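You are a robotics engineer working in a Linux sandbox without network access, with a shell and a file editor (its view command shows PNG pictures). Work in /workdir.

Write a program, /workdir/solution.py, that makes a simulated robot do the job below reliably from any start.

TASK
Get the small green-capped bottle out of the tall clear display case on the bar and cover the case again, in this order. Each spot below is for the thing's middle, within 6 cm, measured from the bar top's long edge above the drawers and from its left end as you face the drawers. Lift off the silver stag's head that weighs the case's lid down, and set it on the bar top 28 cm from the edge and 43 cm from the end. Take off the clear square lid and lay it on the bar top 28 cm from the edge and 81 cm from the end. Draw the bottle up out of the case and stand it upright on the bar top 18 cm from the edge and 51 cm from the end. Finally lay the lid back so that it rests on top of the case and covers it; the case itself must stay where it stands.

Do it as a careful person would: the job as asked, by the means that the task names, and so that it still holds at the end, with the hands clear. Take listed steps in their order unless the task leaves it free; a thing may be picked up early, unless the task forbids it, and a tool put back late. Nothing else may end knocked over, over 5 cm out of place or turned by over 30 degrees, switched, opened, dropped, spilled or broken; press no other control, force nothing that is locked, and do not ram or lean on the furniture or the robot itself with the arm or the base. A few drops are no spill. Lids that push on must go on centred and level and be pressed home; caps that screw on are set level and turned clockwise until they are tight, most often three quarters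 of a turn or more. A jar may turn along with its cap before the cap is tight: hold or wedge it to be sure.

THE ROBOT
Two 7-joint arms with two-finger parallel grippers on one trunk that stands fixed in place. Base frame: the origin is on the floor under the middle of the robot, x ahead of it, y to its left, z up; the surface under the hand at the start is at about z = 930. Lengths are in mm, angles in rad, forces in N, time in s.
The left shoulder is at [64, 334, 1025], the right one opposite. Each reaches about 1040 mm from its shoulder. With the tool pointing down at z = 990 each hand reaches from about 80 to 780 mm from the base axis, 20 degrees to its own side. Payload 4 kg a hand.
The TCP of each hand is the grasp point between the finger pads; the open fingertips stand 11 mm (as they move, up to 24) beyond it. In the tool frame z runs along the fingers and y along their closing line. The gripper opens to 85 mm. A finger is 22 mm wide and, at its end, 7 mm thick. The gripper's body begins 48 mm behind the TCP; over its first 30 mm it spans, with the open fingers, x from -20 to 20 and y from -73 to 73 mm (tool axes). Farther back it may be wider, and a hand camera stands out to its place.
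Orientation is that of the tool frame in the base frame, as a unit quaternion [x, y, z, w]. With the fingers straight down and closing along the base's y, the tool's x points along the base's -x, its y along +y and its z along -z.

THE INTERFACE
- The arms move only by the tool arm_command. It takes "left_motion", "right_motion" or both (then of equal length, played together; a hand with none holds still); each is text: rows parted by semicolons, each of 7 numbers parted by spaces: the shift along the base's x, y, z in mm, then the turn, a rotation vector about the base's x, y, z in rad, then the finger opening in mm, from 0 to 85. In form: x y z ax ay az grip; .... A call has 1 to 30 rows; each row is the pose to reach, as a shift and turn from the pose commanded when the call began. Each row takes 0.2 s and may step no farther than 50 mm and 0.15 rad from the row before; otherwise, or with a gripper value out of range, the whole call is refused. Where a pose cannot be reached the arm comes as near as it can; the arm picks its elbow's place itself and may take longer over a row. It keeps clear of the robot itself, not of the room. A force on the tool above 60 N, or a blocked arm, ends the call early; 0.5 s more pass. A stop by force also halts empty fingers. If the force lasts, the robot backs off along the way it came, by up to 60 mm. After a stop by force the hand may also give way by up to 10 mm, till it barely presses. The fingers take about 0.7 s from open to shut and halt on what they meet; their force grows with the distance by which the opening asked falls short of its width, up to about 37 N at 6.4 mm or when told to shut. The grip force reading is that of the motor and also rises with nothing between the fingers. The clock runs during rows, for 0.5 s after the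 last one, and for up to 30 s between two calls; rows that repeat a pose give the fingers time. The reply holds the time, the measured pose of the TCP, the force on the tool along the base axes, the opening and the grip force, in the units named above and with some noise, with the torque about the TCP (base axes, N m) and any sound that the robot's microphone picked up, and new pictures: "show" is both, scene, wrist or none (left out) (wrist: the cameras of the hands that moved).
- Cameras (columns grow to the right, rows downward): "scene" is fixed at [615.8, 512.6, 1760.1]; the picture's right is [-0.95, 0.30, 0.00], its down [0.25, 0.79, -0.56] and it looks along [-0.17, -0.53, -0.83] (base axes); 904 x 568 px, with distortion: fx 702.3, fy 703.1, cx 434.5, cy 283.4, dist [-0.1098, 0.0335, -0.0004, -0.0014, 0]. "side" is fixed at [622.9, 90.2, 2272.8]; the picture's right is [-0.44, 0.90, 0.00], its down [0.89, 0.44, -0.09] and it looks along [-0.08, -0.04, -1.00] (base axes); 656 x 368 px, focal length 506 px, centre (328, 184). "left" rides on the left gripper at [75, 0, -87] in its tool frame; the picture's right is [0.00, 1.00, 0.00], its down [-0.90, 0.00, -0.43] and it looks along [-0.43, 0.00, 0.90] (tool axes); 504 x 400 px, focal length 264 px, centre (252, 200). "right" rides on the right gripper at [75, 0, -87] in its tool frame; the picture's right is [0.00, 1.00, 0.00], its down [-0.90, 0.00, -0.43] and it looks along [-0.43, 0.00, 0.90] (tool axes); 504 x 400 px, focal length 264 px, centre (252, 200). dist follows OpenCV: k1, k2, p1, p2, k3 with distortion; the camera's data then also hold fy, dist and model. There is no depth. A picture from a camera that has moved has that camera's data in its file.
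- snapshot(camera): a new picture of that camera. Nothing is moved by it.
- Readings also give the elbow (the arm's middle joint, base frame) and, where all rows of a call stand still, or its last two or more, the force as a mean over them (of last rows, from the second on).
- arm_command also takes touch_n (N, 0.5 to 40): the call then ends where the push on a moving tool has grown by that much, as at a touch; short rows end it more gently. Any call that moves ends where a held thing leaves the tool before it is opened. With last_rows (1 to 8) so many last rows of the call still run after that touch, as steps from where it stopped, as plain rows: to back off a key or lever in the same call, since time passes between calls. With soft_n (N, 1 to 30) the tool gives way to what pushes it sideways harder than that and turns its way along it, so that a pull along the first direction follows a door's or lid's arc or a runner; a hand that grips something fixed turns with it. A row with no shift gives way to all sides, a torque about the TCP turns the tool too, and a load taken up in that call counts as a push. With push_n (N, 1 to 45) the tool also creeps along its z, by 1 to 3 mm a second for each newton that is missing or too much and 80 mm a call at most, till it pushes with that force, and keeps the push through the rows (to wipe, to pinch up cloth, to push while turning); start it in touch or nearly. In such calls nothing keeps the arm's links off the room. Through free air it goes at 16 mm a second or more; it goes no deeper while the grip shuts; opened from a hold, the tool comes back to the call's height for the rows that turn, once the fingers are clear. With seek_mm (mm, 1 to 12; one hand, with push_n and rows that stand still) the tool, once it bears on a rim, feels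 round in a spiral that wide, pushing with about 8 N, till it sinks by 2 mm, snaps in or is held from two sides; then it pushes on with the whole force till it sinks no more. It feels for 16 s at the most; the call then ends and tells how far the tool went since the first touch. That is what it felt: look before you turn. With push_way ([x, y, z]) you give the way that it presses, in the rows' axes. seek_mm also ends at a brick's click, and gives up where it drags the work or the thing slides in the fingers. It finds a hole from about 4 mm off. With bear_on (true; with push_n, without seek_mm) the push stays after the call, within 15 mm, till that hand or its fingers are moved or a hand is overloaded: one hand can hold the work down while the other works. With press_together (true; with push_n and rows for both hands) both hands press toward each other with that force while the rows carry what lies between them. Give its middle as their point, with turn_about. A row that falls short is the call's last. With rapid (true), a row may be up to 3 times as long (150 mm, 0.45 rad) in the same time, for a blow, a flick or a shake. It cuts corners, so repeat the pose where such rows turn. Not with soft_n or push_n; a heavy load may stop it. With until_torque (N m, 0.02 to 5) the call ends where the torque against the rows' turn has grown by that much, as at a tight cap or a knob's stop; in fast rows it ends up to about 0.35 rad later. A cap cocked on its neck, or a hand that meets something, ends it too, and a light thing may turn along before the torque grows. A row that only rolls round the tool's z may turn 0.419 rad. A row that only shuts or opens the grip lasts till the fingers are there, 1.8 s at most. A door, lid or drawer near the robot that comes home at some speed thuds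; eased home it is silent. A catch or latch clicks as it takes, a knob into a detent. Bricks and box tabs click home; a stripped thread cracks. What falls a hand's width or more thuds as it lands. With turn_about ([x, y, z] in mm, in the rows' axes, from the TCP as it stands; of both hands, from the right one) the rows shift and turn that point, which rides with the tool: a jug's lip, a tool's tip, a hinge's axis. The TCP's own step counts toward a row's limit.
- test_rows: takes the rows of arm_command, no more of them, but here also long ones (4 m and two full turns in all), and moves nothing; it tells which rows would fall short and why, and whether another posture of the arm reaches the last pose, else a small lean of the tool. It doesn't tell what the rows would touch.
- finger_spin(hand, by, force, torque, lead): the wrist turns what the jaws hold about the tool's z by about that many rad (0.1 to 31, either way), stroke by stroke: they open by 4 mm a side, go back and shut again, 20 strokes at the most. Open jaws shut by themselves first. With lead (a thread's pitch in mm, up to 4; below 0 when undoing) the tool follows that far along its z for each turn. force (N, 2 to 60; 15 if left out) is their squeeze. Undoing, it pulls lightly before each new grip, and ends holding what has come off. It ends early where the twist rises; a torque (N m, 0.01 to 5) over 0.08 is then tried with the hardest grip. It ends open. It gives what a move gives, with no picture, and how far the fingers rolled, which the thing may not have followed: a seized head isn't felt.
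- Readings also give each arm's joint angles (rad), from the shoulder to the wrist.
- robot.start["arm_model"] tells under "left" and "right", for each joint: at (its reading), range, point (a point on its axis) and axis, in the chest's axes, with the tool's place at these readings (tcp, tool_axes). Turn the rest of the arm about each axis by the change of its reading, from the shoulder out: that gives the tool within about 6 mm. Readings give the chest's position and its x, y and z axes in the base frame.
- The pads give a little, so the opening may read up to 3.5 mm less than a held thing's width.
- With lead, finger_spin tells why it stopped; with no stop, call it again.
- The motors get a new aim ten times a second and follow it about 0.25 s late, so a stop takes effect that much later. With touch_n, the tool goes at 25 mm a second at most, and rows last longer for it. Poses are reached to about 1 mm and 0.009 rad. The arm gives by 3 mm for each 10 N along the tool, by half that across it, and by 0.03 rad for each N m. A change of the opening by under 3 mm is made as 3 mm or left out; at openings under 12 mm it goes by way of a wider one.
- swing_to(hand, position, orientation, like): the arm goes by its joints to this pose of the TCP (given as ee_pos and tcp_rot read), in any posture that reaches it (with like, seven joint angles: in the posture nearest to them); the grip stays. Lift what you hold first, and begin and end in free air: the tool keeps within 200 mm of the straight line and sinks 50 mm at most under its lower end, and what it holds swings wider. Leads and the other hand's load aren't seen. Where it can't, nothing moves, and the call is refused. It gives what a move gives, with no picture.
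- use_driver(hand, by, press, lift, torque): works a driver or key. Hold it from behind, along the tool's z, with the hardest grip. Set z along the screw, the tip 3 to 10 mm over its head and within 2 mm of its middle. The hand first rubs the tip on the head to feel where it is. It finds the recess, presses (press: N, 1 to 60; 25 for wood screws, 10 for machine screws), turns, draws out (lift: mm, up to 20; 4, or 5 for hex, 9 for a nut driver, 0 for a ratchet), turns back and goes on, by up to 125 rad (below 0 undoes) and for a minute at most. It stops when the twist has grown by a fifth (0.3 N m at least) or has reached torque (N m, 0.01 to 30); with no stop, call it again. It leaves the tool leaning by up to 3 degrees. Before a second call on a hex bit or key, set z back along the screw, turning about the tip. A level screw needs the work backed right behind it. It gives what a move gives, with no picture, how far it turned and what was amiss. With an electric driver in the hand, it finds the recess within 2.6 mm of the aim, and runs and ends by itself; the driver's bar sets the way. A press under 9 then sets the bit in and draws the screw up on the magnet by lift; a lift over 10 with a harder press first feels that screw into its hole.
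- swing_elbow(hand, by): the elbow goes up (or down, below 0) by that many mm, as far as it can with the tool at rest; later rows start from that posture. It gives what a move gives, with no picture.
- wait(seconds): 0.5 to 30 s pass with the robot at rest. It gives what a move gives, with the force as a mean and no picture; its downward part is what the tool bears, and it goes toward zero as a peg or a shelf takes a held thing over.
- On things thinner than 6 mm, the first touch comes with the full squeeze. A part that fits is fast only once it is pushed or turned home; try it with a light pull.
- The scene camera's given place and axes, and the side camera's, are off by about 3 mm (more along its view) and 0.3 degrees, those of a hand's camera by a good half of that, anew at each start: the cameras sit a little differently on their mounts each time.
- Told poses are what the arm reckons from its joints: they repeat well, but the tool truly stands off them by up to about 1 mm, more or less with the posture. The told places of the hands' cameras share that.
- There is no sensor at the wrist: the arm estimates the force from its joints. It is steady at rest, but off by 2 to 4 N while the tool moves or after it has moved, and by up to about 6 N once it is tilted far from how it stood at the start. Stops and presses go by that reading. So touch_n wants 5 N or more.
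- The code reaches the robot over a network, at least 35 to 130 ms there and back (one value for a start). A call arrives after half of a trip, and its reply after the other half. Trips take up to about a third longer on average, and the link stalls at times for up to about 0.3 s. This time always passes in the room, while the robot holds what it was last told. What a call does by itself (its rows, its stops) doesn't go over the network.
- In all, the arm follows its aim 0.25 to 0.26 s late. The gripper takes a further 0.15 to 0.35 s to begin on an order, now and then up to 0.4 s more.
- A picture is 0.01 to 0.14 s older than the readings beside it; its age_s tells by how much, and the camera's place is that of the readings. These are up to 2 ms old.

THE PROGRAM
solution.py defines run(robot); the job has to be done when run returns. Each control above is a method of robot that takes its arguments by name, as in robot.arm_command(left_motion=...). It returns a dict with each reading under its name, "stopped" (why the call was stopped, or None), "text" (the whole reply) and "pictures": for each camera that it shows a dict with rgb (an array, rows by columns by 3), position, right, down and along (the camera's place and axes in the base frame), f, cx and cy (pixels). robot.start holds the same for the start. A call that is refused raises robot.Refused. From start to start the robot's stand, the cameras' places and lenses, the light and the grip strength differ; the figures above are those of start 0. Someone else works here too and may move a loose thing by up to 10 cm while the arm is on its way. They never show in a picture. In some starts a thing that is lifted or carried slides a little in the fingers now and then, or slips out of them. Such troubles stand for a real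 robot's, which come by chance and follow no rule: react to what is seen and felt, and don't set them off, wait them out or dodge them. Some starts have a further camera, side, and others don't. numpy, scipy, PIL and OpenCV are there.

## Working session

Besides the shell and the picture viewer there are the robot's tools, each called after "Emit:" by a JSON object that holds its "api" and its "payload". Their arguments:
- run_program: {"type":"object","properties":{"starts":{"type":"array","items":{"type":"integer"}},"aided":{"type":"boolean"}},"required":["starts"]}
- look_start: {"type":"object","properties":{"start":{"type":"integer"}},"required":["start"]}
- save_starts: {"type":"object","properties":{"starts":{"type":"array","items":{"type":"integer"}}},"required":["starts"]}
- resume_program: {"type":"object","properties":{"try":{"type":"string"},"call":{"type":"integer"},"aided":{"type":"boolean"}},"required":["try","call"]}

Start 0 reads:
time: 0.0
left_ee_pos: [317.9, 202.7, 1245.6]
left_tcp_rot: [0.0, 1.0, 0.001, 0.001]
left_ft_force: [0.0, 0.0, 0.0]
left_wrist_torque: [0.0, 0.0, 0.0]
left_grip_width: 85.2
left_grip_force: 0.1
left_joint angles: [0.733, -0.026, 0.267, 1.239, 0.009, 1.927, 2.677]
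left_elbow: [57.0, 340.0, 1445.1]
right_ee_pos: [362.0, -101.9, 1213.3]
right_tcp_rot: [0.0, 1.0, 0.0, 0.0]
right_ft_force: [0.0, 0.0, 0.0]
right_wrist_torque: [0.0, 0.0, 0.0]
right_grip_width: 85.2
right_grip_force: 0.0
right_joint angles: [0.592, 0.183, -0.068, 1.115, 0.014, 1.843, 2.485]
right_elbow: [126.0, -291.8, 1439.0]
chest position: [0.2, 0.2, 1024.9]
chest axes: [[1.0, -0.0002, 0.0], [0.0002, 1.0, 0.0], [0.0, 0.0, 1.0]]
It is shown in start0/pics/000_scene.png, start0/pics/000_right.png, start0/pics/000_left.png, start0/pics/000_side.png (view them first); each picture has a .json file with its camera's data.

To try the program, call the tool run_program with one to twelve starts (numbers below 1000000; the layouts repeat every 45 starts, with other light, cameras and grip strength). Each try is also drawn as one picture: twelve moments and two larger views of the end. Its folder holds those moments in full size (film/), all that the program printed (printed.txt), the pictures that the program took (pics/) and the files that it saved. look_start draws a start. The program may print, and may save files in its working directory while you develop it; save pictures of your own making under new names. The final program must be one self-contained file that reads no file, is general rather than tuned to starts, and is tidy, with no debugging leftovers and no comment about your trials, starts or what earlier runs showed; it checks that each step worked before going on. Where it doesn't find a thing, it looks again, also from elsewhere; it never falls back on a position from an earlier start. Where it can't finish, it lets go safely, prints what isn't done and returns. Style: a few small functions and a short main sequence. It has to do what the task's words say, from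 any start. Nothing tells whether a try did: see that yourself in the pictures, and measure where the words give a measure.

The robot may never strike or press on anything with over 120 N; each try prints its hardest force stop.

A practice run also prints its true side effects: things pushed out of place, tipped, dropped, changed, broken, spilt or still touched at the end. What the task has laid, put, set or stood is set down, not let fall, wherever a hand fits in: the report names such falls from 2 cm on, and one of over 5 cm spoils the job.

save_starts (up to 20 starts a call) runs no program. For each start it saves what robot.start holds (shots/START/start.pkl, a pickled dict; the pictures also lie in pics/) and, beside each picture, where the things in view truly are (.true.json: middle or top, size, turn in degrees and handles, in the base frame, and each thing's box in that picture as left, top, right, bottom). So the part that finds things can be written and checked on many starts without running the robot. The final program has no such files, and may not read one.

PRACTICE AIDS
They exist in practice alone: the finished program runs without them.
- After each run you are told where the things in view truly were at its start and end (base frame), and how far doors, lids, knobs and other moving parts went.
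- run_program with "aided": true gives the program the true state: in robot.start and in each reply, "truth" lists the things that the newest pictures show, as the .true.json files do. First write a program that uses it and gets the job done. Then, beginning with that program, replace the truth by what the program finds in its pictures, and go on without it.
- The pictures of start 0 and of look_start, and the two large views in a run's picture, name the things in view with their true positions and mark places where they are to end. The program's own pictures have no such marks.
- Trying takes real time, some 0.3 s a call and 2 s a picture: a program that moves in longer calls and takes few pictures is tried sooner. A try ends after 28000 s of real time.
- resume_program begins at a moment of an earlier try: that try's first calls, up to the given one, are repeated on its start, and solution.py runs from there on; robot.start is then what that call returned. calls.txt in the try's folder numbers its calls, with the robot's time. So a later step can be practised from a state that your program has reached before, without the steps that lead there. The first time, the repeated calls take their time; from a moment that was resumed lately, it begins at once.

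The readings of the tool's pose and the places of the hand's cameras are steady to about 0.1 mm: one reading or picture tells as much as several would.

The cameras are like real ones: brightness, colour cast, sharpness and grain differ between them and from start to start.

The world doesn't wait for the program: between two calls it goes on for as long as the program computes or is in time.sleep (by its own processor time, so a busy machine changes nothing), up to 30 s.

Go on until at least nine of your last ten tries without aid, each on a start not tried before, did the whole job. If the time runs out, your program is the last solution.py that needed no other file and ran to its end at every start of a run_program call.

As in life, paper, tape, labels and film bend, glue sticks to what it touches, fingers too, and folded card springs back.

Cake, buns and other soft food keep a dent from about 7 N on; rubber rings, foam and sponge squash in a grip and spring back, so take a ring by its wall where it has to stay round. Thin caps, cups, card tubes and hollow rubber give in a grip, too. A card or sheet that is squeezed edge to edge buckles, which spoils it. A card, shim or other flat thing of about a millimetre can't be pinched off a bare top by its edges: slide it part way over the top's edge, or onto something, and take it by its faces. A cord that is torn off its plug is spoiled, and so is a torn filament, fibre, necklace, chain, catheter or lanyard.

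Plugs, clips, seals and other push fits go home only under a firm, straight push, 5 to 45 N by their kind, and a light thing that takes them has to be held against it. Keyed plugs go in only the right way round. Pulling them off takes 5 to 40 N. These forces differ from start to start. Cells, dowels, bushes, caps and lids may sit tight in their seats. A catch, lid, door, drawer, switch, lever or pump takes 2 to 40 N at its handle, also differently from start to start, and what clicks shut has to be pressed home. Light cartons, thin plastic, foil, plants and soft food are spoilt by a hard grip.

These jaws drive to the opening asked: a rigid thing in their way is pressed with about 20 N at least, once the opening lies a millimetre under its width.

```bash
cd /workdir; ls -laR . | head -60; cat start0/pics/*.json; nproc; free -g; python3 -V; pip list 2>/dev/null | head -50
```

```text
.:
total 16
drwxr-xr-x  4 agent agent 4096 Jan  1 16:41 .
drwxr-xr-x 22 root  root  4096 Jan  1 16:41 ..
drwxr-xr-x  2 agent agent 4096 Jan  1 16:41 pics
drwxr-xr-x  3 agent agent 4096 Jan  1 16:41 start0

./pics:
total 8
drwxr-xr-x 2 agent agent 4096 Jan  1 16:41 .
drwxr-xr-x 4 agent agent 4096 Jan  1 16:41 ..

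./start0:
total 12
drwxr-xr-x 3 agent agent 4096 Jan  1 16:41 .
drwxr-xr-x 4 agent agent 4096 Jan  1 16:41 ..
drwxr-xr-x 2 agent agent 4096 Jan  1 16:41 pics

./start0/pics:
total 1736
drwxr-xr-x 2 agent agent   4096 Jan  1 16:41 .
drwxr-xr-x 3 agent agent   4096 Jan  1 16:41 ..
-rw-r--r-- 1 agent agent    189 Jan  1  1970 000_left.json
-rw-r--r-- 1 agent agent 296390 Jan  1  1970 000_left.png
-rw-r--r-- 1 agent agent    193 Jan  1  1970 000_right.json
-rw-r--r-- 1 agent agent 311227 Jan  1  1970 000_right.png
-rw-r--r-- 1 agent agent    275 Jan  1  1970 000_scene.json
-rw-r--r-- 1 agent agent 719101 Jan  1  1970 000_scene.png
-rw-r--r-- 1 agent agent    194 Jan  1  1970 000_side.json
-rw-r--r-- 1 agent agent 419975 Jan  1  1970 000_side.png
{"position": [243.3, 202.5, 1332.6], "right": [-0.0007, 1.0, 0.0015], "down": [0.902, -0.0, 0.4317], "along": [0.4317, 0.0016, -0.902], "f": 264.0, "cx": 252.0, "cy": 200.0, "age_s": 0.022}{"position": [286.8, -101.4, 1301.0], "right": [0.0005, 1.0, -0.0], "down": [0.9027, -0.0004, 0.4304], "along": [0.4304, -0.0002, -0.9027], "f": 264.0, "cx": 252.0, "cy": 200.0, "age_s": 0.048}{"position": [615.8, 512.6, 1760.1], "right": [-0.9535, 0.3012, 0.0], "down": [0.2499, 0.791, -0.5585], "along": [-0.1683, -0.5326, -0.8295], "f": 702.3, "cx": 434.5, "cy": 283.4, "fy": 703.1, "dist": [-0.1098, 0.0335, -0.0004, -0.0014, 0], "model": "radial", "age_s": 0.065}{"position": [622.9, 90.2, 2272.8], "right": [-0.4385, 0.8987, 0.0], "down": [0.8948, 0.4366, -0.0935], "along": [-0.0841, -0.041, -0.9956], "f": 505.5, "cx": 328.0, "cy": 184.0, "age_s": 0.039}2
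               total        used        free      shared  buff/cache   available
Mem:               3           0           3           0           0           3
Swap:              0           0           0
Python 3.13.15
```

View /workdir/start0/pics/000_scene.png

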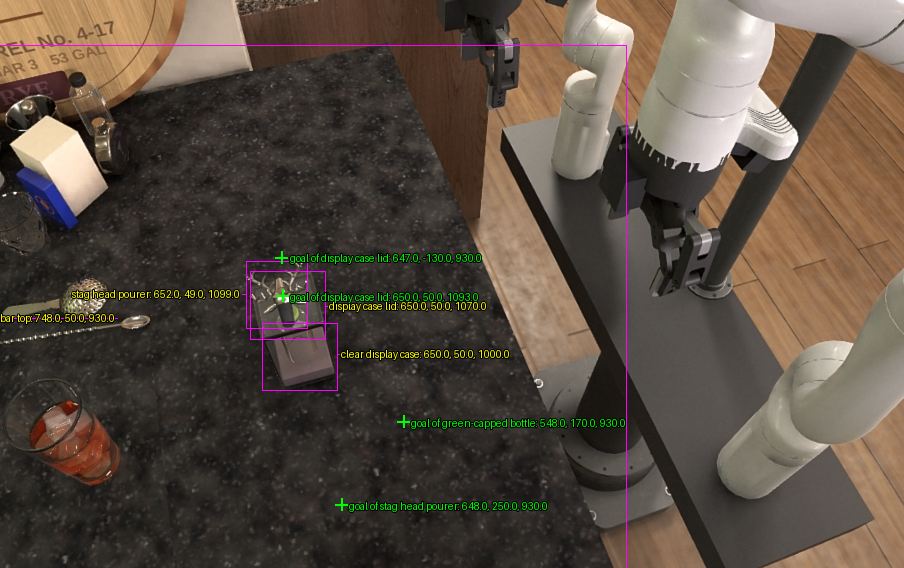

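View /workdir/start0/pics/000_right.png

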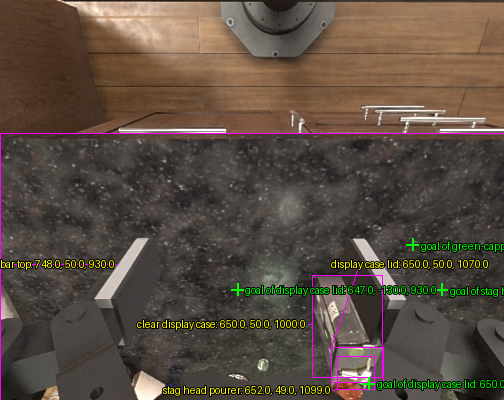

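View /workdir/start0/pics/000_left.png

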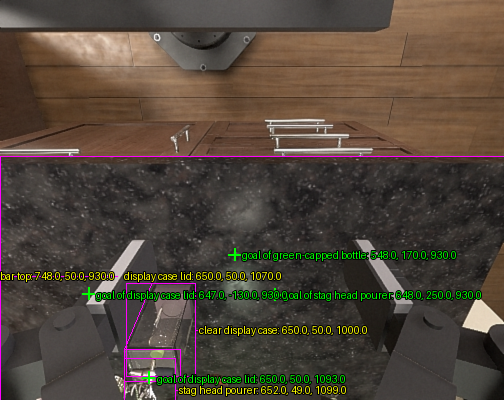

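View /workdir/start0/pics/000_side.png

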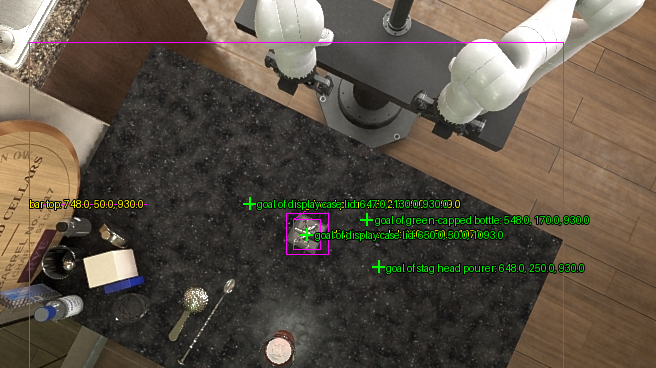

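Emit:
{"api": "save_starts", "payload": {"starts": [0,1,2,3,4,5,6,7,8,9,10,11,12,13,14,15,16,17,18,19]}}

```text
shots/0: start.pkl, pics/000_scene.true.json, pics/000_right.true.json, pics/000_left.true.json, pics/000_side.true.json
shots/1: start.pkl, pics/000_scene.true.json, pics/000_right.true.json, pics/000_left.true.json, pics/000_side.true.json
shots/2: start.pkl, pics/000_scene.true.json, pics/000_right.true.json, pics/000_left.true.json, pics/000_side.true.json
shots/3: start.pkl, pics/000_scene.true.json, pics/000_right.true.json, pics/000_left.true.json, pics/000_side.true.json
shots/4: start.pkl, pics/000_scene.true.json, pics/000_right.true.json, pics/000_left.true.json, pics/000_side.true.json
shots/5: start.pkl, pics/000_scene.true.json, pics/000_right.true.json, pics/000_left.true.json, pics/000_side.true.json
shots/6: start.pkl, pics/000_scene.true.json, pics/000_right.true.json, pics/000_left.true.json, pics/000_side.true.json
shots/7: start.pkl, pics/000_scene.true.json, pics/000_right.true.json, pics/000_left.true.json, pics/000_side.true.json
shots/8: start.pkl, pics/000_scene.true.json, pics/000_right.true.json, pics/000_left.true.json, pics/000_side.true.json
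shots/9: start.pkl, pics/000_scene.true.json, pics/000_right.true.json, pics/000_left.true.json, pics/000_side.true.json
shots/10: start.pkl, pics/000_scene.true.json, pics/000_right.true.json, pics/000_left.true.json, pics/000_side.true.json
shots/11: start.pkl, pics/000_scene.true.json, pics/000_right.true.json, pics/000_left.true.json, pics/000_side.true.json
shots/12: start.pkl, pics/000_scene.true.json, pics/000_right.true.json, pics/000_left.true.json, pics/000_side.true.json
shots/13: start.pkl, pics/000_scene.true.json, pics/000_right.true.json, pics/000_left.true.json, pics/000_side.true.json
shots/14: start.pkl, pics/000_scene.true.json, pics/000_right.true.json, pics/000_left.true.json, pics/000_side.true.json
shots/15: start.pkl, pics/000_scene.true.json, pics/000_right.true.json, pics/000_left.true.json, pics/000_side.true.json
shots/16: start.pkl, pics/000_scene.true.json, pics/000_right.true.json, pics/000_left.true.json, pics/000_side.true.json
shots/17: start.pkl, pics/000_scene.true.json, pics/000_right.true.json, pics/000_left.true.json, pics/000_side.true.json
shots/18: start.pkl, pics/000_scene.true.json, pics/000_right.true.json, pics/000_left.true.json, pics/000_side.true.json
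shots/19: start.pkl, pics/000_scene.true.json, pics/000_right.true.json, pics/000_left.true.json, pics/000_side.true.json
```

```bash
cd /workdir; ls -R shots | head -40; cat shots/0/pics/*.true.json; python3 -c "
import numpy, scipy, cv2, PIL; print(numpy.__version__, scipy.__version__, cv2.__version__, PIL.__version__)
import importlib
for m in ['matplotlib','sklearn','torch','skimage','numba','mujoco']:
    try: importlib.import_module(m); print(m,'yes')
    except Exception as e: print(m,'no')
"; which gcc g++ cc
```

```text
shots:
0
1
10
11
12
13
14
15
16
17
18
19
2
3
4
5
6
7
8
9

shots/0:
pics
start.pkl

shots/0/pics:
000_left.json
000_left.png
000_left.true.json
000_right.json
000_right.png
000_right.true.json
000_scene.json
000_scene.png
000_scene.true.json
000_side.json
000_side.png
000_side.true.json

{"time_s": 0.0, "things": [{"name": "stag head pourer", "centre": [652.0, 49.0, 1099.0], "size": [65.0, 70.0, 55.0], "yaw": 0.0, "tilt": 1, "foot_top_z": [1071.0, 1128.0], "box": [124, 358, 175, 400]}, {"name": "bar top", "top": [748.0, 50.0, 930.0], "size": [1210.0, 745.0], "yaw": -90.0, "box": [0, 156, 504, 400]}, {"name": "display case lid", "centre": [650.0, 50.0, 1070.0], "size": [74.0, 74.0, 6.0], "yaw": 0.0, "tilt": 0, "foot_top_z": [1067.0, 1073.0], "box": [124, 349, 180, 381]}, {"name": "clear display case", "centre": [650.0, 50.0, 1000.0], "size": [72.0, 72.0, 140.0], "yaw": 0.0, "tilt": 0, "foot_top_z": [930.0, 1070.0], "box": [126, 283, 195, 376]}]}{"time_s": 0.0, "things": [{"name": "stag head pourer", "centre": [652.0, 49.0, 1099.0], "size": [65.0, 70.0, 55.0], "yaw": 0.0, "tilt": 1, "foot_top_z": [1071.0, 1128.0], "box": [337, 356, 374, 389]}, {"name": "bar top", "top": [748.0, 50.0, 930.0], "size": [1210.0, 745.0], "yaw": -90.0, "box": [0, 133, 504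, 400]}, {"name": "display case lid", "centre": [650.0, 50.0, 1070.0], "size": [74.0, 74.0, 6.0], "yaw": 0.0, "tilt": 0, "foot_top_z": [1067.0, 1073.0], "box": [331, 347, 383, 382]}, {"name": "clear display case", "centre": [650.0, 50.0, 1000.0], "size": [72.0, 72.0, 140.0], "yaw": 0.0, "tilt": 0, "foot_top_z": [930.0, 1070.0], "box": [312, 275, 382, 377]}]}{"time_s": 0.0, "things": [{"name": "stag head pourer", "centre": [652.0, 49.0, 1099.0], "size": [65.0, 70.0, 55.0], "yaw": 0.0, "tilt": 1, "foot_top_z": [1071.0, 1128.0], "box": [246, 261, 307, 328]}, {"name": "bar top", "top": [748.0, 50.0, 930.0], "size": [1210.0, 745.0], "yaw": -90.0, "box": [-44, 45, 626, 593]}, {"name": "display case lid", "centre": [650.0, 50.0, 1070.0], "size": [74.0, 74.0, 6.0], "yaw": 0.0, "tilt": 0, "foot_top_z": [1067.0, 1073.0], "box": [250, 271, 325, 339]}, {"name": "clear display case", "centre": [650.0, 50.0, 1000.0], "size": [72.0, 72.0, 140.0], "yaw": 0.0, "tilt": 0, "foot_top_z": [930.0, 1070.0], "box": [262, 323, 337, 390]}]}{"time_s": 0.0, "things": [{"name": "stag head pourer", "centre": [652.0, 49.0, 1099.0], "size": [65.0, 70.0, 55.0], "yaw": 0.0, "tilt": 1, "foot_top_z": [1071.0, 1128.0], "box": [293, 219, 320, 249]}, {"name": "bar top", "top": [748.0, 50.0, 930.0], "size": [1210.0, 745.0], "yaw": -90.0, "box": [29, 42, 563, 368]}, {"name": "display case lid", "centre": [650.0, 50.0, 1070.0], "size": [74.0, 74.0, 6.0], "yaw": 0.0, "tilt": 0, "foot_top_z": [1067.0, 1073.0], "box": [286, 213, 328, 254]}, {"name": "clear display case", "centre": [650.0, 50.0, 1000.0], "size": [72.0, 72.0, 140.0], "yaw": 0.0, "tilt": 0, "foot_top_z": [930.0, 1070.0]}]}2.3.5 1.16.1 4.12.0 12.3.0
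matplotlib no
sklearn no
torch no
skimage no
numba no
mujoco yeswhich: no gcc in (/usr/local/sbin:/usr/local/bin:/usr/sbin:/usr/bin:/sbin:/bin)
which: no g++ in (/usr/local/sbin:/usr/local/bin:/usr/sbin:/usr/bin:/sbin:/bin)
which: no cc in (/usr/local/sbin:/usr/local/bin:/usr/sbin:/usr/bin:/sbin:/bin)
```

Emit:
{"api": "save_starts", "payload": {"starts": [20,21,22,23,24,25,26,27,28,29,30,31,32,33,34,35,36,37,38,39]}}

```text
shots/20: start.pkl, pics/000_scene.true.json, pics/000_right.true.json, pics/000_left.true.json, pics/000_side.true.json
shots/21: start.pkl, pics/000_scene.true.json, pics/000_right.true.json, pics/000_left.true.json, pics/000_side.true.json
shots/22: start.pkl, pics/000_scene.true.json, pics/000_right.true.json, pics/000_left.true.json, pics/000_side.true.json
shots/23: start.pkl, pics/000_scene.true.json, pics/000_right.true.json, pics/000_left.true.json, pics/000_side.true.json
shots/24: start.pkl, pics/000_scene.true.json, pics/000_right.true.json, pics/000_left.true.json, pics/000_side.true.json
shots/25: start.pkl, pics/000_scene.true.json, pics/000_right.true.json, pics/000_left.true.json, pics/000_side.true.json
shots/26: start.pkl, pics/000_scene.true.json, pics/000_right.true.json, pics/000_left.true.json, pics/000_side.true.json
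shots/27: start.pkl, pics/000_scene.true.json, pics/000_right.true.json, pics/000_left.true.json, pics/000_side.true.json
shots/28: start.pkl, pics/000_scene.true.json, pics/000_right.true.json, pics/000_left.true.json, pics/000_side.true.json
shots/29: start.pkl, pics/000_scene.true.json, pics/000_right.true.json, pics/000_left.true.json, pics/000_side.true.json
shots/30: start.pkl, pics/000_scene.true.json, pics/000_right.true.json, pics/000_left.true.json, pics/000_side.true.json
shots/31: start.pkl, pics/000_scene.true.json, pics/000_right.true.json, pics/000_left.true.json, pics/000_side.true.json
shots/32: start.pkl, pics/000_scene.true.json, pics/000_right.true.json, pics/000_left.true.json, pics/000_side.true.json
shots/33: start.pkl, pics/000_scene.true.json, pics/000_right.true.json, pics/000_left.true.json, pics/000_side.true.json
shots/34: start.pkl, pics/000_scene.true.json, pics/000_right.true.json, pics/000_left.true.json, pics/000_side.true.json
shots/35: start.pkl, pics/000_scene.true.json, pics/000_right.true.json, pics/000_left.true.json, pics/000_side.true.json
shots/36: start.pkl, pics/000_scene.true.json, pics/000_right.true.json, pics/000_left.true.json, pics/000_side.true.json
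shots/37: start.pkl, pics/000_scene.true.json, pics/000_right.true.json, pics/000_left.true.json, pics/000_side.true.json
shots/38: start.pkl, pics/000_scene.true.json, pics/000_right.true.json, pics/000_left.true.json, pics/000_side.true.json
shots/39: start.pkl, pics/000_scene.true.json, pics/000_right.true.json, pics/000_left.true.json, pics/000_side.true.json
```

```bash
cd /workdir; cat > summ.py <<'E'
import json,glob,pickle,os,sys
for s in sorted(int(d) for d in os.listdir('shots')):
    st=pickle.load(open(f'shots/{s}/start.pkl','rb'))
    th={}
    for f in glob.glob(f'shots/{s}/pics/*.true.json'):
        for t in json.load(open(f))['things']: th[t['name']]=t
    print(s, list(st['pictures']), 'scene',st['pictures']['scene']['position'], st['pictures']['scene']['rgb'].shape, 'L',st['left_ee_pos'],'R',st['right_ee_pos'])
    for n,t in sorted(th.items()):
        print('    ',n,{k:v for k,v in t.items() if k not in('name','box')})
E
python3 summ.py | head -130; python3 -c "
import pickle
st=pickle.load(open('shots/0/start.pkl','rb'))
for k,v in st.items():
    if k=='pictures':
        for c,p in v.items(): print(c,{a:(b if a!='rgb' else b.shape) for a,b in p.items()})
    else: print(k,repr(v))
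"
```

```text
0 ['scene', 'right', 'left', 'side'] scene [ 615.8  512.6 1760.1] (568, 904, 3) L [317.9, 202.7, 1245.6] R [362.0, -101.9, 1213.3]
     bar top {'top': [748.0, 50.0, 930.0], 'size': [1210.0, 745.0], 'yaw': -90.0}
     clear display case {'centre': [650.0, 50.0, 1000.0], 'size': [72.0, 72.0, 140.0], 'yaw': 0.0, 'tilt': 0, 'foot_top_z': [930.0, 1070.0]}
     display case lid {'centre': [650.0, 50.0, 1070.0], 'size': [74.0, 74.0, 6.0], 'yaw': 0.0, 'tilt': 0, 'foot_top_z': [1067.0, 1073.0]}
     stag head pourer {'centre': [652.0, 49.0, 1099.0], 'size': [65.0, 70.0, 55.0], 'yaw': 0.0, 'tilt': 1, 'foot_top_z': [1071.0, 1128.0]}
1 ['scene', 'right', 'left', 'side'] scene [ 825.4 -280.3 1759.8] (568, 904, 3) L [328.1, 183.2, 1214.5] R [343.1, -154.1, 1213.8]
     bar top {'top': [697.0, 0.0, 930.0], 'size': [1210.0, 745.0], 'yaw': -90.0}
     clear display case {'centre': [600.0, 0.0, 1000.0], 'size': [72.0, 72.0, 140.0], 'yaw': 0.0, 'tilt': 0, 'foot_top_z': [930.0, 1070.0]}
     display case lid {'centre': [600.0, 0.0, 1070.0], 'size': [74.0, 74.0, 6.0], 'yaw': 0.0, 'tilt': 0, 'foot_top_z': [1067.0, 1073.0]}
     stag head pourer {'centre': [602.0, -1.0, 1099.0], 'size': [65.0, 70.0, 55.0], 'yaw': 0.0, 'tilt': 1, 'foot_top_z': [1071.0, 1128.0]}
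2 ['scene', 'right', 'left', 'side'] scene [1103.5   93.8 1562.9] (568, 904, 3) L [363.6, 95.0, 1213.3] R [337.9, -165.3, 1251.4]
     bar top {'top': [697.0, -50.0, 930.0], 'size': [1210.0, 745.0], 'yaw': -90.0}
     clear display case {'centre': [600.0, -50.0, 1000.0], 'size': [72.0, 72.0, 140.0], 'yaw': 0.0, 'tilt': 0, 'foot_top_z': [930.0, 1070.0]}
     display case lid {'centre': [600.0, -50.0, 1070.0], 'size': [74.0, 74.0, 6.0], 'yaw': 0.0, 'tilt': 0, 'foot_top_z': [1067.0, 1073.0]}
     stag head pourer {'centre': [602.0, -51.0, 1099.0], 'size': [65.0, 70.0, 55.0], 'yaw': 0.0, 'tilt': 1, 'foot_top_z': [1071.0, 1128.0]}
3 ['scene', 'right', 'left', 'side'] scene [1172.3  115.7 1967.5] (568, 904, 3) L [330.2, 180.3, 1214.1] R [347.7, -142.5, 1213.1]
     bar top {'top': [647.0, 0.0, 930.0], 'size': [1210.0, 745.0], 'yaw': -90.0}
     clear display case {'centre': [550.0, 0.0, 1000.0], 'size': [72.0, 72.0, 140.0], 'yaw': 0.0, 'tilt': 0, 'foot_top_z': [930.0, 1070.0]}
     display case lid {'centre': [550.0, 0.0, 1070.0], 'size': [74.0, 74.0, 6.0], 'yaw': 0.0, 'tilt': 0, 'foot_top_z': [1067.0, 1073.0]}
     stag head pourer {'centre': [552.0, -1.0, 1099.0], 'size': [65.0, 70.0, 55.0], 'yaw': 0.0, 'tilt': 1, 'foot_top_z': [1071.0, 1128.0]}
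4 ['scene', 'right', 'left', 'side'] scene [1001.  -357.3 1604.5] (568, 904, 3) L [345.9, 147.5, 1214.0] R [341.1, -158.4, 1213.8]
     bar top {'top': [747.0, 0.0, 930.0], 'size': [1210.0, 745.0], 'yaw': -90.0}
     clear display case {'centre': [650.0, 0.0, 1000.0], 'size': [72.0, 72.0, 140.0], 'yaw': 0.0, 'tilt': 0, 'foot_top_z': [930.0, 1070.0]}
     display case lid {'centre': [650.0, 0.0, 1070.0], 'size': [74.0, 74.0, 6.0], 'yaw': 0.0, 'tilt': 0, 'foot_top_z': [1067.0, 1073.0]}
     stag head pourer {'centre': [652.0, -1.0, 1099.0], 'size': [65.0, 70.0, 55.0], 'yaw': 0.0, 'tilt': 1, 'foot_top_z': [1071.0, 1128.0]}
5 ['scene', 'right', 'left', 'side'] scene [ 635.9 -434.  1741.8] (568, 904, 3) L [318.6, 200.3, 1235.2] R [354.4, -125.5, 1234.0]
     bar top {'top': [748.0, 50.0, 930.0], 'size': [1210.0, 745.0], 'yaw': -90.0}
     clear display case {'centre': [650.0, 50.0, 1000.0], 'size': [72.0, 72.0, 140.0], 'yaw': 0.0, 'tilt': 0, 'foot_top_z': [930.0, 1070.0]}
     display case lid {'centre': [650.0, 50.0, 1070.0], 'size': [74.0, 74.0, 6.0], 'yaw': 0.0, 'tilt': 0, 'foot_top_z': [1067.0, 1073.0]}
     stag head pourer {'centre': [652.0, 49.0, 1099.0], 'size': [65.0, 70.0, 55.0], 'yaw': 0.0, 'tilt': 1, 'foot_top_z': [1071.0, 1128.0]}
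6 ['scene', 'right', 'left', 'side'] scene [ 846.2 -478.9 1594.1] (568, 904, 3) L [341.0, 159.0, 1213.5] R [362.7, -99.4, 1214.1]
     bar top {'top': [697.0, 0.0, 930.0], 'size': [1210.0, 745.0], 'yaw': -90.0}
     clear display case {'centre': [600.0, 0.0, 1000.0], 'size': [72.0, 72.0, 140.0], 'yaw': 0.0, 'tilt': 0, 'foot_top_z': [930.0, 1070.0]}
     display case lid {'centre': [600.0, 0.0, 1070.0], 'size': [74.0, 74.0, 6.0], 'yaw': 0.0, 'tilt': 0, 'foot_top_z': [1067.0, 1073.0]}
     stag head pourer {'centre': [602.0, -1.0, 1099.0], 'size': [65.0, 70.0, 55.0], 'yaw': 0.0, 'tilt': 1, 'foot_top_z': [1071.0, 1128.0]}
7 ['scene', 'right', 'left', 'side'] scene [ 639.3 -492.3 1730.8] (568, 904, 3) L [354.4, 127.2, 1213.4] R [346.5, -146.5, 1213.9]
     bar top {'top': [697.0, -50.0, 930.0], 'size': [1210.0, 745.0], 'yaw': -90.0}
     clear display case {'centre': [600.0, -50.0, 1000.0], 'size': [72.0, 72.0, 140.0], 'yaw': 0.0, 'tilt': 0, 'foot_top_z': [930.0, 1070.0]}
     display case lid {'centre': [600.0, -50.0, 1070.0], 'size': [74.0, 74.0, 6.0], 'yaw': 0.0, 'tilt': 0, 'foot_top_z': [1067.0, 1073.0]}
     stag head pourer {'centre': [602.0, -51.0, 1099.0], 'size': [65.0, 70.0, 55.0], 'yaw': 0.0, 'tilt': 1, 'foot_top_z': [1071.0, 1128.0]}
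8 ['scene', 'right', 'left', 'side'] scene [ 817.9  324.3 1718.5] (568, 904, 3) L [351.0, 134.8, 1213.8] R [359.4, -112.0, 1213.9]
     bar top {'top': [647.0, 0.0, 930.0], 'size': [1210.0, 745.0], 'yaw': -90.0}
     clear display case {'centre': [550.0, 0.0, 1000.0], 'size': [72.0, 72.0, 140.0], 'yaw': 0.0, 'tilt': 0, 'foot_top_z': [930.0, 1070.0]}
     display case lid {'centre': [550.0, 0.0, 1070.0], 'size': [74.0, 74.0, 6.0], 'yaw': 0.0, 'tilt': 0, 'foot_top_z': [1067.0, 1073.0]}
     stag head pourer {'centre': [552.0, -1.0, 1099.0], 'size': [65.0, 70.0, 55.0], 'yaw': 0.0, 'tilt': 1, 'foot_top_z': [1071.0, 1128.0]}
9 ['scene', 'right', 'left', 'side'] scene [ 512.6  656.3 1537.3] (568, 904, 3) L [349.9, 139.2, 1213.6] R [352.3, -129.6, 1214.0]
     bar top {'top': [747.0, 0.0, 930.0], 'size': [1210.0, 745.0], 'yaw': -90.0}
     clear display case {'centre': [650.0, 0.0, 1000.0], 'size': [72.0, 72.0, 140.0], 'yaw': 0.0, 'tilt': 0, 'foot_top_z': [930.0, 1070.0]}
     display case lid {'centre': [650.0, 0.0, 1070.0], 'size': [74.0, 74.0, 6.0], 'yaw': 0.0, 'tilt': 0, 'foot_top_z': [1067.0, 1073.0]}
     stag head pourer {'centre': [652.0, -1.0, 1099.0], 'size': [65.0, 70.0, 55.0], 'yaw': 0.0, 'tilt': 1, 'foot_top_z': [1071.0, 1128.0]}
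10 ['scene', 'right', 'left', 'side'] scene [ 977.5 -406.3 2064.5] (568, 904, 3) L [311.2, 211.5, 1248.7] R [357.5, -119.1, 1214.2]
     bar top {'top': [748.0, 50.0, 930.0], 'size': [1210.0, 745.0], 'yaw': -90.0}
     clear display case {'centre': [650.0, 50.0, 1000.0], 'size': [72.0, 72.0, 140.0], 'yaw': 0.0, 'tilt': 0, 'foot_top_z': [930.0, 1070.0]}
     display case lid {'centre': [650.0, 50.0, 1070.0], 'size': [74.0, 74.0, 6.0], 'yaw': 0.0, 'tilt': 0, 'foot_top_z': [1067.0, 1073.0]}
     stag head pourer {'centre': [652.0, 49.0, 1099.0], 'size': [65.0, 70.0, 55.0], 'yaw': 0.0, 'tilt': 1, 'foot_top_z': [1071.0, 1128.0]}
11 ['scene', 'right', 'left', 'side'] scene [ 858.1  355.7 1705.8] (568, 904, 3) L [349.4, 139.5, 1213.5] R [362.0, -103.3, 1237.1]
     bar top {'top': [697.0, 0.0, 930.0], 'size': [1210.0, 745.0], 'yaw': -90.0}
     clear display case {'centre': [600.0, 0.0, 1000.0], 'size': [72.0, 72.0, 140.0], 'yaw': 0.0, 'tilt': 0, 'foot_top_z': [930.0, 1070.0]}
     display case lid {'centre': [600.0, 0.0, 1070.0], 'size': [74.0, 74.0, 6.0], 'yaw': 0.0, 'tilt': 0, 'foot_top_z': [1067.0, 1073.0]}
     stag head pourer {'centre': [602.0, -1.0, 1099.0], 'size': [65.0, 70.0, 55.0], 'yaw': 0.0, 'tilt': 1, 'foot_top_z': [1071.0, 1128.0]}
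12 ['scene', 'right', 'left', 'side'] scene [ 945.7 -215.9 1722.3] (568, 904, 3) L [347.4, 144.2, 1248.3] R [330.2, -181.9, 1213.9]
     bar top {'top': [697.0, -50.0, 930.0], 'size': [1210.0, 745.0], 'yaw': -90.0}
     clear display case {'centre': [600.0, -50.0, 1000.0], 'size': [72.0, 72.0, 140.0], 'yaw': 0.0, 'tilt': 0, 'foot_top_z': [930.0, 1070.0]}
     display case lid {'centre': [600.0, -50.0, 1070.0], 'size': [74.0, 74.0, 6.0], 'yaw': 0.0, 'tilt': 0, 'foot_top_z': [1067.0, 1073.0]}
     stag head pourer {'centre': [602.0, -51.0, 1099.0], 'size': [65.0, 70.0, 55.0], 'yaw': 0.0, 'tilt': 1, 'foot_top_z': [1071.0, 1128.0]}
13 ['scene', 'right', 'left', 'side'] scene [ 770.1  314.1 1754. ] (568, 904, 3) L [347.9, 143.8, 1213.8] R [341.5, -157.4, 1213.9]
     bar top {'top': [647.0, 0.0, 930.0], 'size': [1210.0, 745.0], 'yaw': -90.0}
     clear display case {'centre': [550.0, 0.0, 1000.0], 'size': [72.0, 72.0, 140.0], 'yaw': 0.0, 'tilt': 0, 'foot_top_z': [930.0, 1070.0]}
     display case lid {'centre': [550.0, 0.0, 1070.0], 'size': [74.0, 74.0, 6.0], 'yaw': 0.0, 'tilt': 0, 'foot_top_z': [1067.0, 1073.0]}
     stag head pourer {'centre': [552.0, -1.0, 1099.0], 'size': [65.0, 70.0, 55.0], 'yaw': 0.0, 'tilt': 1, 'foot_top_z': [1071.0, 1128.0]}
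14 ['scene', 'right', 'left', 'side'] scene [ 653.8 -507.1 1692.2] (568, 904, 3) L [352.8, 128.1, 1213.7] R [357.3, -117.4, 1213.9]
     bar top {'top': [747.0, 0.0, 930.0], 'size': [1210.0, 745.0], 'yaw': -90.0}
     clear display case {'centre': [650.0, 0.0, 1000.0], 'size': [72.0, 72.0, 140.0], 'yaw': 0.0, 'tilt': 0, 'foot_top_z': [930.0, 1070.0]}
     display case lid {'centre': [650.0, 0.0, 1070.0], 'size': [74.0, 74.0, 6.0], 'yaw': 0.0, 'tilt': 0, 'foot_top_z': [1067.0, 1073.0]}
     stag head pourer {'centre': [652.0, -1.0, 1099.0], 'size': [65.0, 70.0, 55.0], 'yaw': 0.0, 'tilt': 1, 'foot_top_z': [1071.0, 1128.0]}
15 ['scene', 'right', 'left', 'side'] scene [1075.7   34.8 1672.6] (568, 904, 3) L [338.2, 165.0, 1214.6] R [356.3, -121.5, 1213.9]
     bar top {'top': [748.0, 50.0, 930.0], 'size': [1210.0, 745.0], 'yaw': -90.0}
     clear display case {'centre': [650.0, 50.0, 1000.0], 'size': [72.0, 72.0, 140.0], 'yaw': 0.0, 'tilt': 0, 'foot_top_z': [930.0, 1070.0]}
     display case lid {'centre': [650.0, 50.0, 1070.0], 'size': [74.0, 74.0, 6.0], 'yaw': 0.0, 'tilt': 0, 'foot_top_z': [1067.0, 1073.0]}
     stag head pourer {'centre': [652.0, 49.0, 1099.0], 'size': [65.0, 70.0, 55.0], 'yaw': 0.0, 'tilt': 1, 'foot_top_z': [1071.0, 1128.0]}
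16 ['scene', 'right', 'left', 'side'] scene [ 908.3 -193.9 1742.7] (568, 904, 3) L [341.1, 159.5, 1213.5] R [361.7, -102.9, 1238.8]
     bar top {'top': [697.0, 0.0, 930.0], 'size': [1210.0, 745.0], 'yaw': -90.0}
     clear display case {'centre': [600.0, 0.0, 1000.0], 'size': [72.0, 72.0, 140.0], 'yaw': 0.0, 'tilt': 0, 'foot_top_z': [930.0, 1070.0]}
     display case lid {'centre': [600.0, 0.0, 1070.0], 'size': [74.0, 74.0, 6.0], 'yaw': 0.0, 'tilt': 0, 'foot_top_z': [1067.0, 1073.0]}
     stag head pourer {'centre': [602.0, -1.0, 1099.0], 'size': [65.0, 70.0, 55.0], 'yaw': 0.0, 'tilt': 1, 'foot_top_z': [1071.0, 1128.0]}
17 ['scene', 'right', 'left', 'side'] scene [1071.   -73.2 1629.1] (568, 904, 3) L [351.2, 134.7, 1213.7] R [348.3, -140.9, 1213.3]
     bar top {'top': [697.0, -50.0, 930.0], 'size': [1210.0, 745.0], 'yaw': -90.0}
     clear display case {'centre': [600.0, -50.0, 1000.0], 'size': [72.0, 72.0, 140.0], 'yaw': 0.0, 'tilt': 0, 'foot_top_z': [930.0, 1070.0]}
     display case lid {'centre': [600.0, -50.0, 1070.0], 'size': [74.0, 74.0, 6.0], 'yaw': 0.0, 'tilt': 0, 'foot_top_z': [1067.0, 1073.0]}
     stag head pourer {'centre': [602.0, -51.0, 1099.0], 'size': [65.0, 70.0, 55.0], 'yaw': 0.0, 'tilt': 1, 'foot_top_z': [1071.0, 1128.0]}
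18 ['scene', 'right', 'left', 'side'] scene [ 784.   435.5 1662. ] (568, 904, 3) L [328.4, 185.0, 1241.0] R [354.4, -126.1, 1239.7]
     bar top {'top': [647.0, 0.0, 930.0], 'size': [1210.0, 745.0], 'yaw': -90.0}
     clear display case {'centre': [550.0, 0.0, 1000.0], 'size': [72.0, 72.0, 140.0], 'yaw': 0.0, 'tilt': 0, 'foot_top_z': [930.0, 1070.0]}
     display case lid {'centre': [550.0, 0.0, 1070.0], 'size': [74.0, 74.0, 6.0], 'yaw': 0.0, 'tilt': 0, 'foot_top_z': [1067.0, 1073.0]}
     stag head pourer {'centre': [552.0, -1.0, 1099.0], 'size': [65.0, 70.0, 55.0], 'yaw': 0.0, 'tilt': 1, 'foot_top_z': [1071.0, 1128.0]}
19 ['scene', 'right', 'left', 'side'] scene [ 914.5 -439.  1615.7] (568, 904, 3) L [328.1, 182.8, 1249.5] R [362.2, -101.8, 1213.6]
     bar top {'top': [747.0, 0.0, 930.0], 'size': [1210.0, 745.0], 'yaw': -90.0}
     clear display case {'centre': [650.0, 0.0, 1000.0], 'size': [72.0, 72.0, 140.0], 'yaw': 0.0, 'tilt': 0, 'foot_top_z': [930.0, 1070.0]}
     display case lid {'centre': [650.0, 0.0, 1070.0], 'size': [74.0, 74.0, 6.0], 'yaw': 0.0, 'tilt': 0, 'foot_top_z': [1067.0, 1073.0]}
     stag head pourer {'centre': [652.0, -1.0, 1099.0], 'size': [65.0, 70.0, 55.0], 'yaw': 0.0, 'tilt': 1, 'foot_top_z': [1071.0, 1128.0]}
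20 ['scene', 'right', 'left', 'side'] scene [ 499.3  646.7 1634.2] (568, 904, 3) L [324.2, 191.1, 1240.1] R [352.8, -129.6, 1213.7]
     bar top {'top': [748.0, 50.0, 930.0], 'size': [1210.0, 745.0], 'yaw': -90.0}
     clear display case {'centre': [650.0, 50.0, 1000.0], 'size': [72.0, 72.0, 140.0], 'yaw': 0.0, 'tilt': 0, 'foot_top_z': [930.0, 1070.0]}
     display case lid {'centre': [650.0, 50.0, 1070.0], 'size': [74.0, 74.0, 6.0], 'yaw': 0.0, 'tilt': 0, 'foot_top_z': [1067.0, 1073.0]}
     stag head pourer {'centre': [652.0, 49.0, 1099.0], 'size': [65.0, 70.0, 55.0], 'yaw': 0.0, 'tilt': 1, 'foot_top_z': [1071.0, 1128.0]}
21 ['scene', 'right', 'left', 'side'] scene [ 900.2  411.1 1629.8] (568, 904, 3) L [338.9, 162.9, 1213.7] R [362.1, -101.9, 1213.4]
     bar top {'top': [697.0, 0.0, 930.0], 'size': [1210.0, 745.0], 'yaw': -90.0}
     clear display case {'centre': [600.0, 0.0, 1000.0], 'size': [72.0, 72.0, 140.0], 'yaw': 0.0, 'tilt': 0, 'foot_top_z': [930.0, 1070.0]}
     display case lid {'centre': [600.0, 0.0, 1070.0], 'size': [74.0, 74.0, 6.0], 'yaw': 0.0, 'tilt': 0, 'foot_top_z': [1067.0, 1073.0]}
     stag head pourer {'centre': [602.0, -1.0, 1099.0], 'size': [65.0, 70.0, 55.0], 'yaw': 0.0, 'tilt': 1, 'foot_top_z': [1071.0, 1128.0]}
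22 ['scene', 'right', 'left', 'side'] scene [1060.7    5.  1635.9] (568, 904, 3) L [364.1, 93.7, 1242.7] R [328.2, -183.9, 1237.8]
     bar top {'top': [697.0, -50.0, 930.0], 'size': [1210.0, 745.0], 'yaw': -90.0}
     clear display case {'centre': [600.0, -50.0, 1000.0], 'size': [72.0, 72.0, 140.0], 'yaw': 0.0, 'tilt': 0, 'foot_top_z': [930.0, 1070.0]}
     display case lid {'centre': [600.0, -50.0, 1070.0], 'size': [74.0, 74.0, 6.0], 'yaw': 0.0, 'tilt': 0, 'foot_top_z': [1067.0, 1073.0]}
     stag head pourer {'centre': [602.0, -51.0, 1099.0], 'size': [65.0, 70.0, 55.0], 'yaw': 0.0, 'tilt': 1, 'foot_top_z': [1071.0, 1128.0]}
23 ['scene', 'right', 'left', 'side'] scene [ 756.4  447.9 1669.3] (568, 904, 3) L [327.7, 184.9, 1244.8] R [359.6, -110.4, 1240.5]
     bar top {'top': [647.0, 0.0, 930.0], 'size': [1210.0, 745.0], 'yaw': -90.0}
     clear display case {'centre': [550.0, 0.0, 1000.0], 'size': [72.0, 72.0, 140.0], 'yaw': 0.0, 'tilt': 0, 'foot_top_z': [930.0, 1070.0]}
     display case lid {'centre': [550.0, 0.0, 1070.0], 'size': [74.0, 74.0, 6.0], 'yaw': 0.0, 'tilt': 0, 'foot_top_z': [1067.0, 1073.0]}
     stag head pourer {'centre': [552.0, -1.0, 1099.0], 'size': [65.0, 70.0, 55.0], 'yaw': 0.0, 'tilt': 1, 'foot_top_z': [1071.0, 1128.0]}
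24 ['scene', 'right', 'left', 'side'] scene [ 510.5 -520.6 1703.1] (568, 904, 3) L [330.1, 180.3, 1213.5] R [360.7, -107.9, 1213.5]
     bar top {'top': [747.0, 0.0, 930.0], 'size': [1210.0, 745.0], 'yaw': -90.0}
     clear display case {'centre': [650.0, 0.0, 1000.0], 'size': [72.0, 72.0, 140.0], 'yaw': 0.0, 'tilt': 0, 'foot_top_z': [930.0, 1070.0]}
     display case lid {'centre': [650.0, 0.0, 1070.0], 'size': [74.0, 74.0, 6.0], 'yaw': 0.0, 'tilt': 0, 'foot_top_z': [1067.0, 1073.0]}
     stag head pourer {'centre': [652.0, -1.0, 1099.0], 'size': [65.0, 70.0, 55.0], 'yaw': 0.0, 'tilt': 1, 'foot_top_z': [1071.0, 1128.0]}
25 ['scene', 'right', 'left', 'side'] scene [1111.4  512.9 1973.7] (568, 904, 3) L [338.1, 164.7, 1214.1] R [368.3, -79.3, 1213.4]
     bar top {'top': [748.0, 50.0, 930.0], 'size': [1210.0, 745.0], 'yaw': -90.0}
     clear display case {'centre': [650.0, 50.0, 1000.0], 'size': [72.0, 72.0, 140.0], 'yaw': 0.0, 'tilt': 0, 'foot_top_z': [930.0, 1070.0]}
     display case lid {'centre': [650.0, 50.0, 1070.0], 'size': [74.0, 74.0, 6.0], 'yaw': 0.0, 'tilt': 0, 'foot_top_z': [1067.0, 1073.0]}
     stag head pourer {'centre': [652.0, 49.0, 1099.0], 'size': [65.0, 70.0, 55.0], 'yaw': 0.0, 'tilt': 1, 'foot_top_z': [1071.0, 1128.0]}
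stopped None
text 'time: 0.0\nleft_ee_pos: [317.9, 202.7, 1245.6]\nleft_tcp_rot: [0.0, 1.0, 0.001, 0.001]\nleft_ft_force: [0.0, 0.0, 0.0]\nleft_wrist_torque: [0.0, 0.0, 0.0]\nleft_grip_width: 85.2\nleft_grip_force: 0.1\nleft_joint angles: [0.733, -0.026, 0.267, 1.239, 0.009, 1.927, 2.677]\nleft_elbow: [57.0, 340.0, 1445.1]\nright_ee_pos: [362.0, -101.9, 1213.3]\nright_tcp_rot: [0.0, 1.0, 0.0, 0.0]\nright_ft_force: [0.0, 0.0, 0.0]\nright_wrist_torque: [0.0, 0.0, 0.0]\nright_grip_width: 85.2\nright_grip_force: 0.0\nright_joint angles: [0.592, 0.183, -0.068, 1.115, 0.014, 1.843, 2.485]\nright_elbow: [126.0, -291.8, 1439.0]\nchest position: [0.2, 0.2, 1024.9]\nchest axes: [[1.0, -0.0002, 0.0], [0.0002, 1.0, 0.0], [0.0, 0.0, 1.0]]'
time 0.0
left_ee_pos [317.9, 202.7, 1245.6]
left_tcp_rot [0.0, 1.0, 0.001, 0.001]
left_ft_force [0.0, 0.0, 0.0]
left_wrist_torque [0.0, 0.0, 0.0]
left_grip_width 85.2
left_grip_force 0.1
left_joint angles [0.733, -0.026, 0.267, 1.239, 0.009, 1.927, 2.677]
left_elbow [57.0, 340.0, 1445.1]
right_ee_pos [362.0, -101.9, 1213.3]
right_tcp_rot [0.0, 1.0, 0.0, 0.0]
right_ft_force [0.0, 0.0, 0.0]
right_wrist_torque [0.0, 0.0, 0.0]
right_grip_width 85.2
right_grip_force 0.0
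right_joint angles [0.592, 0.183, -0.068, 1.115, 0.014, 1.843, 2.485]
right_elbow [126.0, -291.8, 1439.0]
chest position [0.2, 0.2, 1024.9]
chest axes [[1.0, -0.0002, 0.0], [0.0002, 1.0, 0.0], [0.0, 0.0, 1.0]]
scene {'position': array([ 615.8,  512.6, 1760.1]), 'right': array([-0.9535,  0.3012,  0.    ]), 'down': array([ 0.2499,  0.791 , -0.5585]), 'along': array([-0.1683, -0.5326, -0.8295]), 'f': 702.3, 'cx': 434.5, 'cy': 283.4, 'fy': 703.1, 'dist': array([-0.1098,  0.0335, -0.0004, -0.0014,  0.    ]), 'model': 'radial', 'age_s': 0.065, 'rgb': (568, 904, 3)}
right {'position': array([ 286.8, -101.4, 1301. ]), 'right': array([ 5.e-04,  1.e+00, -0.e+00]), 'down': array([ 9.027e-01, -4.000e-04,  4.304e-01]), 'along': array([ 4.304e-01, -2.000e-04, -9.027e-01]), 'f': 264.0, 'cx': 252.0, 'cy': 200.0, 'age_s': 0.048, 'rgb': (400, 504, 3)}
left {'position': array([ 243.3,  202.5, 1332.6]), 'right': array([-7.0e-04,  1.0e+00,  1.5e-03]), 'down': array([ 0.902 , -0.    ,  0.4317]), 'along': array([ 0.4317,  0.0016, -0.902 ]), 'f': 264.0, 'cx': 252.0, 'cy': 200.0, 'age_s': 0.022, 'rgb': (400, 504, 3)}
side {'position': array([ 622.9,   90.2, 2272.8]), 'right': array([-0.4385,  0.8987,  0.    ]), 'down': array([ 0.8948,  0.4366, -0.0935]), 'along': array([-0.0841, -0.041 , -0.9956]), 'f': 505.5, 'cx': 328.0, 'cy': 184.0, 'age_s': 0.039, 'rgb': (368, 656, 3)}
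arm_model {'left': {'at': [0.73374, -0.02601, 0.26773, 1.23901, 0.0089, 1.92702, 2.67786], 'range': [[-3.05433, 3.05433], [-2.19911, 2.19911], [-3.05433, 3.05433], [0.03491, 2.53073], [-3.05433, 3.05433], [-2.04204, 2.04204], [-3.05433, 3.05433]], 'point': [[60.0, 330.0, -128.4], [63.6, 334.0, 0.0], [63.8, 342.4, 210.3], [56.9, 340.3, 420.7], [228.7, 247.3, 493.5], [317.4, 202.8, 530.5], [317.5, 202.8, 363.0]], 'axis': [[0.0, 0.0, -1.0], [0.6697, 0.7427, 0.0], [-0.0193, 0.0174, 0.9997], [0.4494, 0.8933, -0.0069], [0.8382, -0.419, 0.3493], [0.4466, 0.8947, 0.0015], [0.0011, 0.0011, -1.0]], 'slides': [False, False, False, False, False, False, False], 'tcp': [317.7, 203.0, 221.0], 'tool_axes': [[-1.0, -0.0008, -0.0011], [-0.0008, 1.0, 0.0011], [0.0011, 0.0011, -1.0]]}, 'right': {'at': [0.59236, 0.18396, -0.06842, 1.11544, 0.01309, 1.84342, 2.48517], 'range': [[-3.05433, 3.05433], [-2.19911, 2.19911], [-3.05433, 3.05433], [0.03491, 2.53073], [-3.05433, 3.05433], [-2.04204, 2.04204], [-3.05433, 3.05433]], 'point': [[60.0, -330.0, -128.4], [63.0, -334.5, 0.0], [98.5, -318.3, 206.8], [126.5, -291.7, 413.7], [281.7, -164.2, 469.8], [362.4, -101.8, 498.2], [362.2, -101.8, 330.8]], 'axis': [[0.0, 0.0, 1.0], [-0.5584, 0.8296, 0.0], [-0.1517, -0.1021, -0.9831], [-0.6128, 0.7902, 0.0125], [-0.7632, -0.5877, -0.2685], [-0.61, 0.7924, -0.0001], [0.0005, 0.0005, 1.0]], 'slides': [False, False, False, False, False, False, False], 'tcp': [362.2, -101.9, 188.7], 'tool_axes': [[-1.0, 0.0004, 0.0005], [0.0004, 1.0, -0.0005], [-0.0005, -0.0005, -1.0]]}}Exception ignored on flushing sys.stdout:
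BrokenPipeError: [Errno 32] Broken pipe
```

Emit:
{"api": "save_starts", "payload": {"starts": [40,41,42,43,44,45,46,47,48,49,1000,2001,3002,4003,5004,50005,123456,777777,999999,31415]}}

```text
shots/40: start.pkl, pics/000_scene.true.json, pics/000_right.true.json, pics/000_left.true.json, pics/000_side.true.json
shots/41: start.pkl, pics/000_scene.true.json, pics/000_right.true.json, pics/000_left.true.json, pics/000_side.true.json
shots/42: start.pkl, pics/000_scene.true.json, pics/000_right.true.json, pics/000_left.true.json, pics/000_side.true.json
shots/43: start.pkl, pics/000_scene.true.json, pics/000_right.true.json, pics/000_left.true.json, pics/000_side.true.json
shots/44: start.pkl, pics/000_scene.true.json, pics/000_right.true.json, pics/000_left.true.json, pics/000_side.true.json
shots/45: start.pkl, pics/000_scene.true.json, pics/000_right.true.json, pics/000_left.true.json, pics/000_side.true.json
shots/46: start.pkl, pics/000_scene.true.json, pics/000_right.true.json, pics/000_left.true.json, pics/000_side.true.json
shots/47: start.pkl, pics/000_scene.true.json, pics/000_right.true.json, pics/000_left.true.json, pics/000_side.true.json
shots/48: start.pkl, pics/000_scene.true.json, pics/000_right.true.json, pics/000_left.true.json, pics/000_side.true.json
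shots/49: start.pkl, pics/000_scene.true.json, pics/000_right.true.json, pics/000_left.true.json, pics/000_side.true.json
shots/1000: start.pkl, pics/000_scene.true.json, pics/000_right.true.json, pics/000_left.true.json, pics/000_side.true.json
shots/2001: start.pkl, pics/000_scene.true.json, pics/000_right.true.json, pics/000_left.true.json, pics/000_side.true.json
shots/3002: start.pkl, pics/000_scene.true.json, pics/000_right.true.json, pics/000_left.true.json, pics/000_side.true.json
shots/4003: start.pkl, pics/000_scene.true.json, pics/000_right.true.json, pics/000_left.true.json, pics/000_side.true.json
shots/5004: start.pkl, pics/000_scene.true.json, pics/000_right.true.json, pics/000_left.true.json, pics/000_side.true.json
shots/50005: start.pkl, pics/000_scene.true.json, pics/000_right.true.json, pics/000_left.true.json, pics/000_side.true.json
shots/123456: start.pkl, pics/000_scene.true.json, pics/000_right.true.json, pics/000_left.true.json, pics/000_side.true.json
shots/777777: start.pkl, pics/000_scene.true.json, pics/000_right.true.json, pics/000_left.true.json, pics/000_side.true.json
shots/999999: start.pkl, pics/000_scene.true.json, pics/000_right.true.json, pics/000_left.true.json, pics/000_side.true.json
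shots/31415: start.pkl, pics/000_scene.true.json, pics/000_right.true.json, pics/000_left.true.json, pics/000_side.true.json
```

```bash
cd /workdir; cat > mont.py <<'E'
import cv2,numpy as np
def mont(ims,cols,w,out,labels=None):
    tiles=[]
    h=int(ims[0].shape[0]*w/ims[0].shape[1])
    for i,im in enumerate(ims):
        t=cv2.resize(im,(w,h),interpolation=cv2.INTER_AREA if im.shape[1]>w else cv2.INTER_CUBIC)
        if t.ndim==2: t=cv2.cvtColor(t,cv2.COLOR_GRAY2BGR)
        if labels is not None: cv2.putText(t,str(labels[i]),(4,16),0,0.55,(0,255,255),1,cv2.LINE_AA)
        tiles.append(t)
    while len(tiles)%cols: tiles.append(np.zeros_like(tiles[0]))
    cv2.imwrite(out,np.vstack([np.hstack(tiles[i:i+cols]) for i in range(0,len(tiles),cols)]))
E
mkdir -p v; python3 -c "
from mont import *
S=range(1,13)
mont([cv2.imread(f'shots/{s}/pics/000_scene.png') for s in S],3,620,'v/a.png',S)
"
```

```text
(no output)
```

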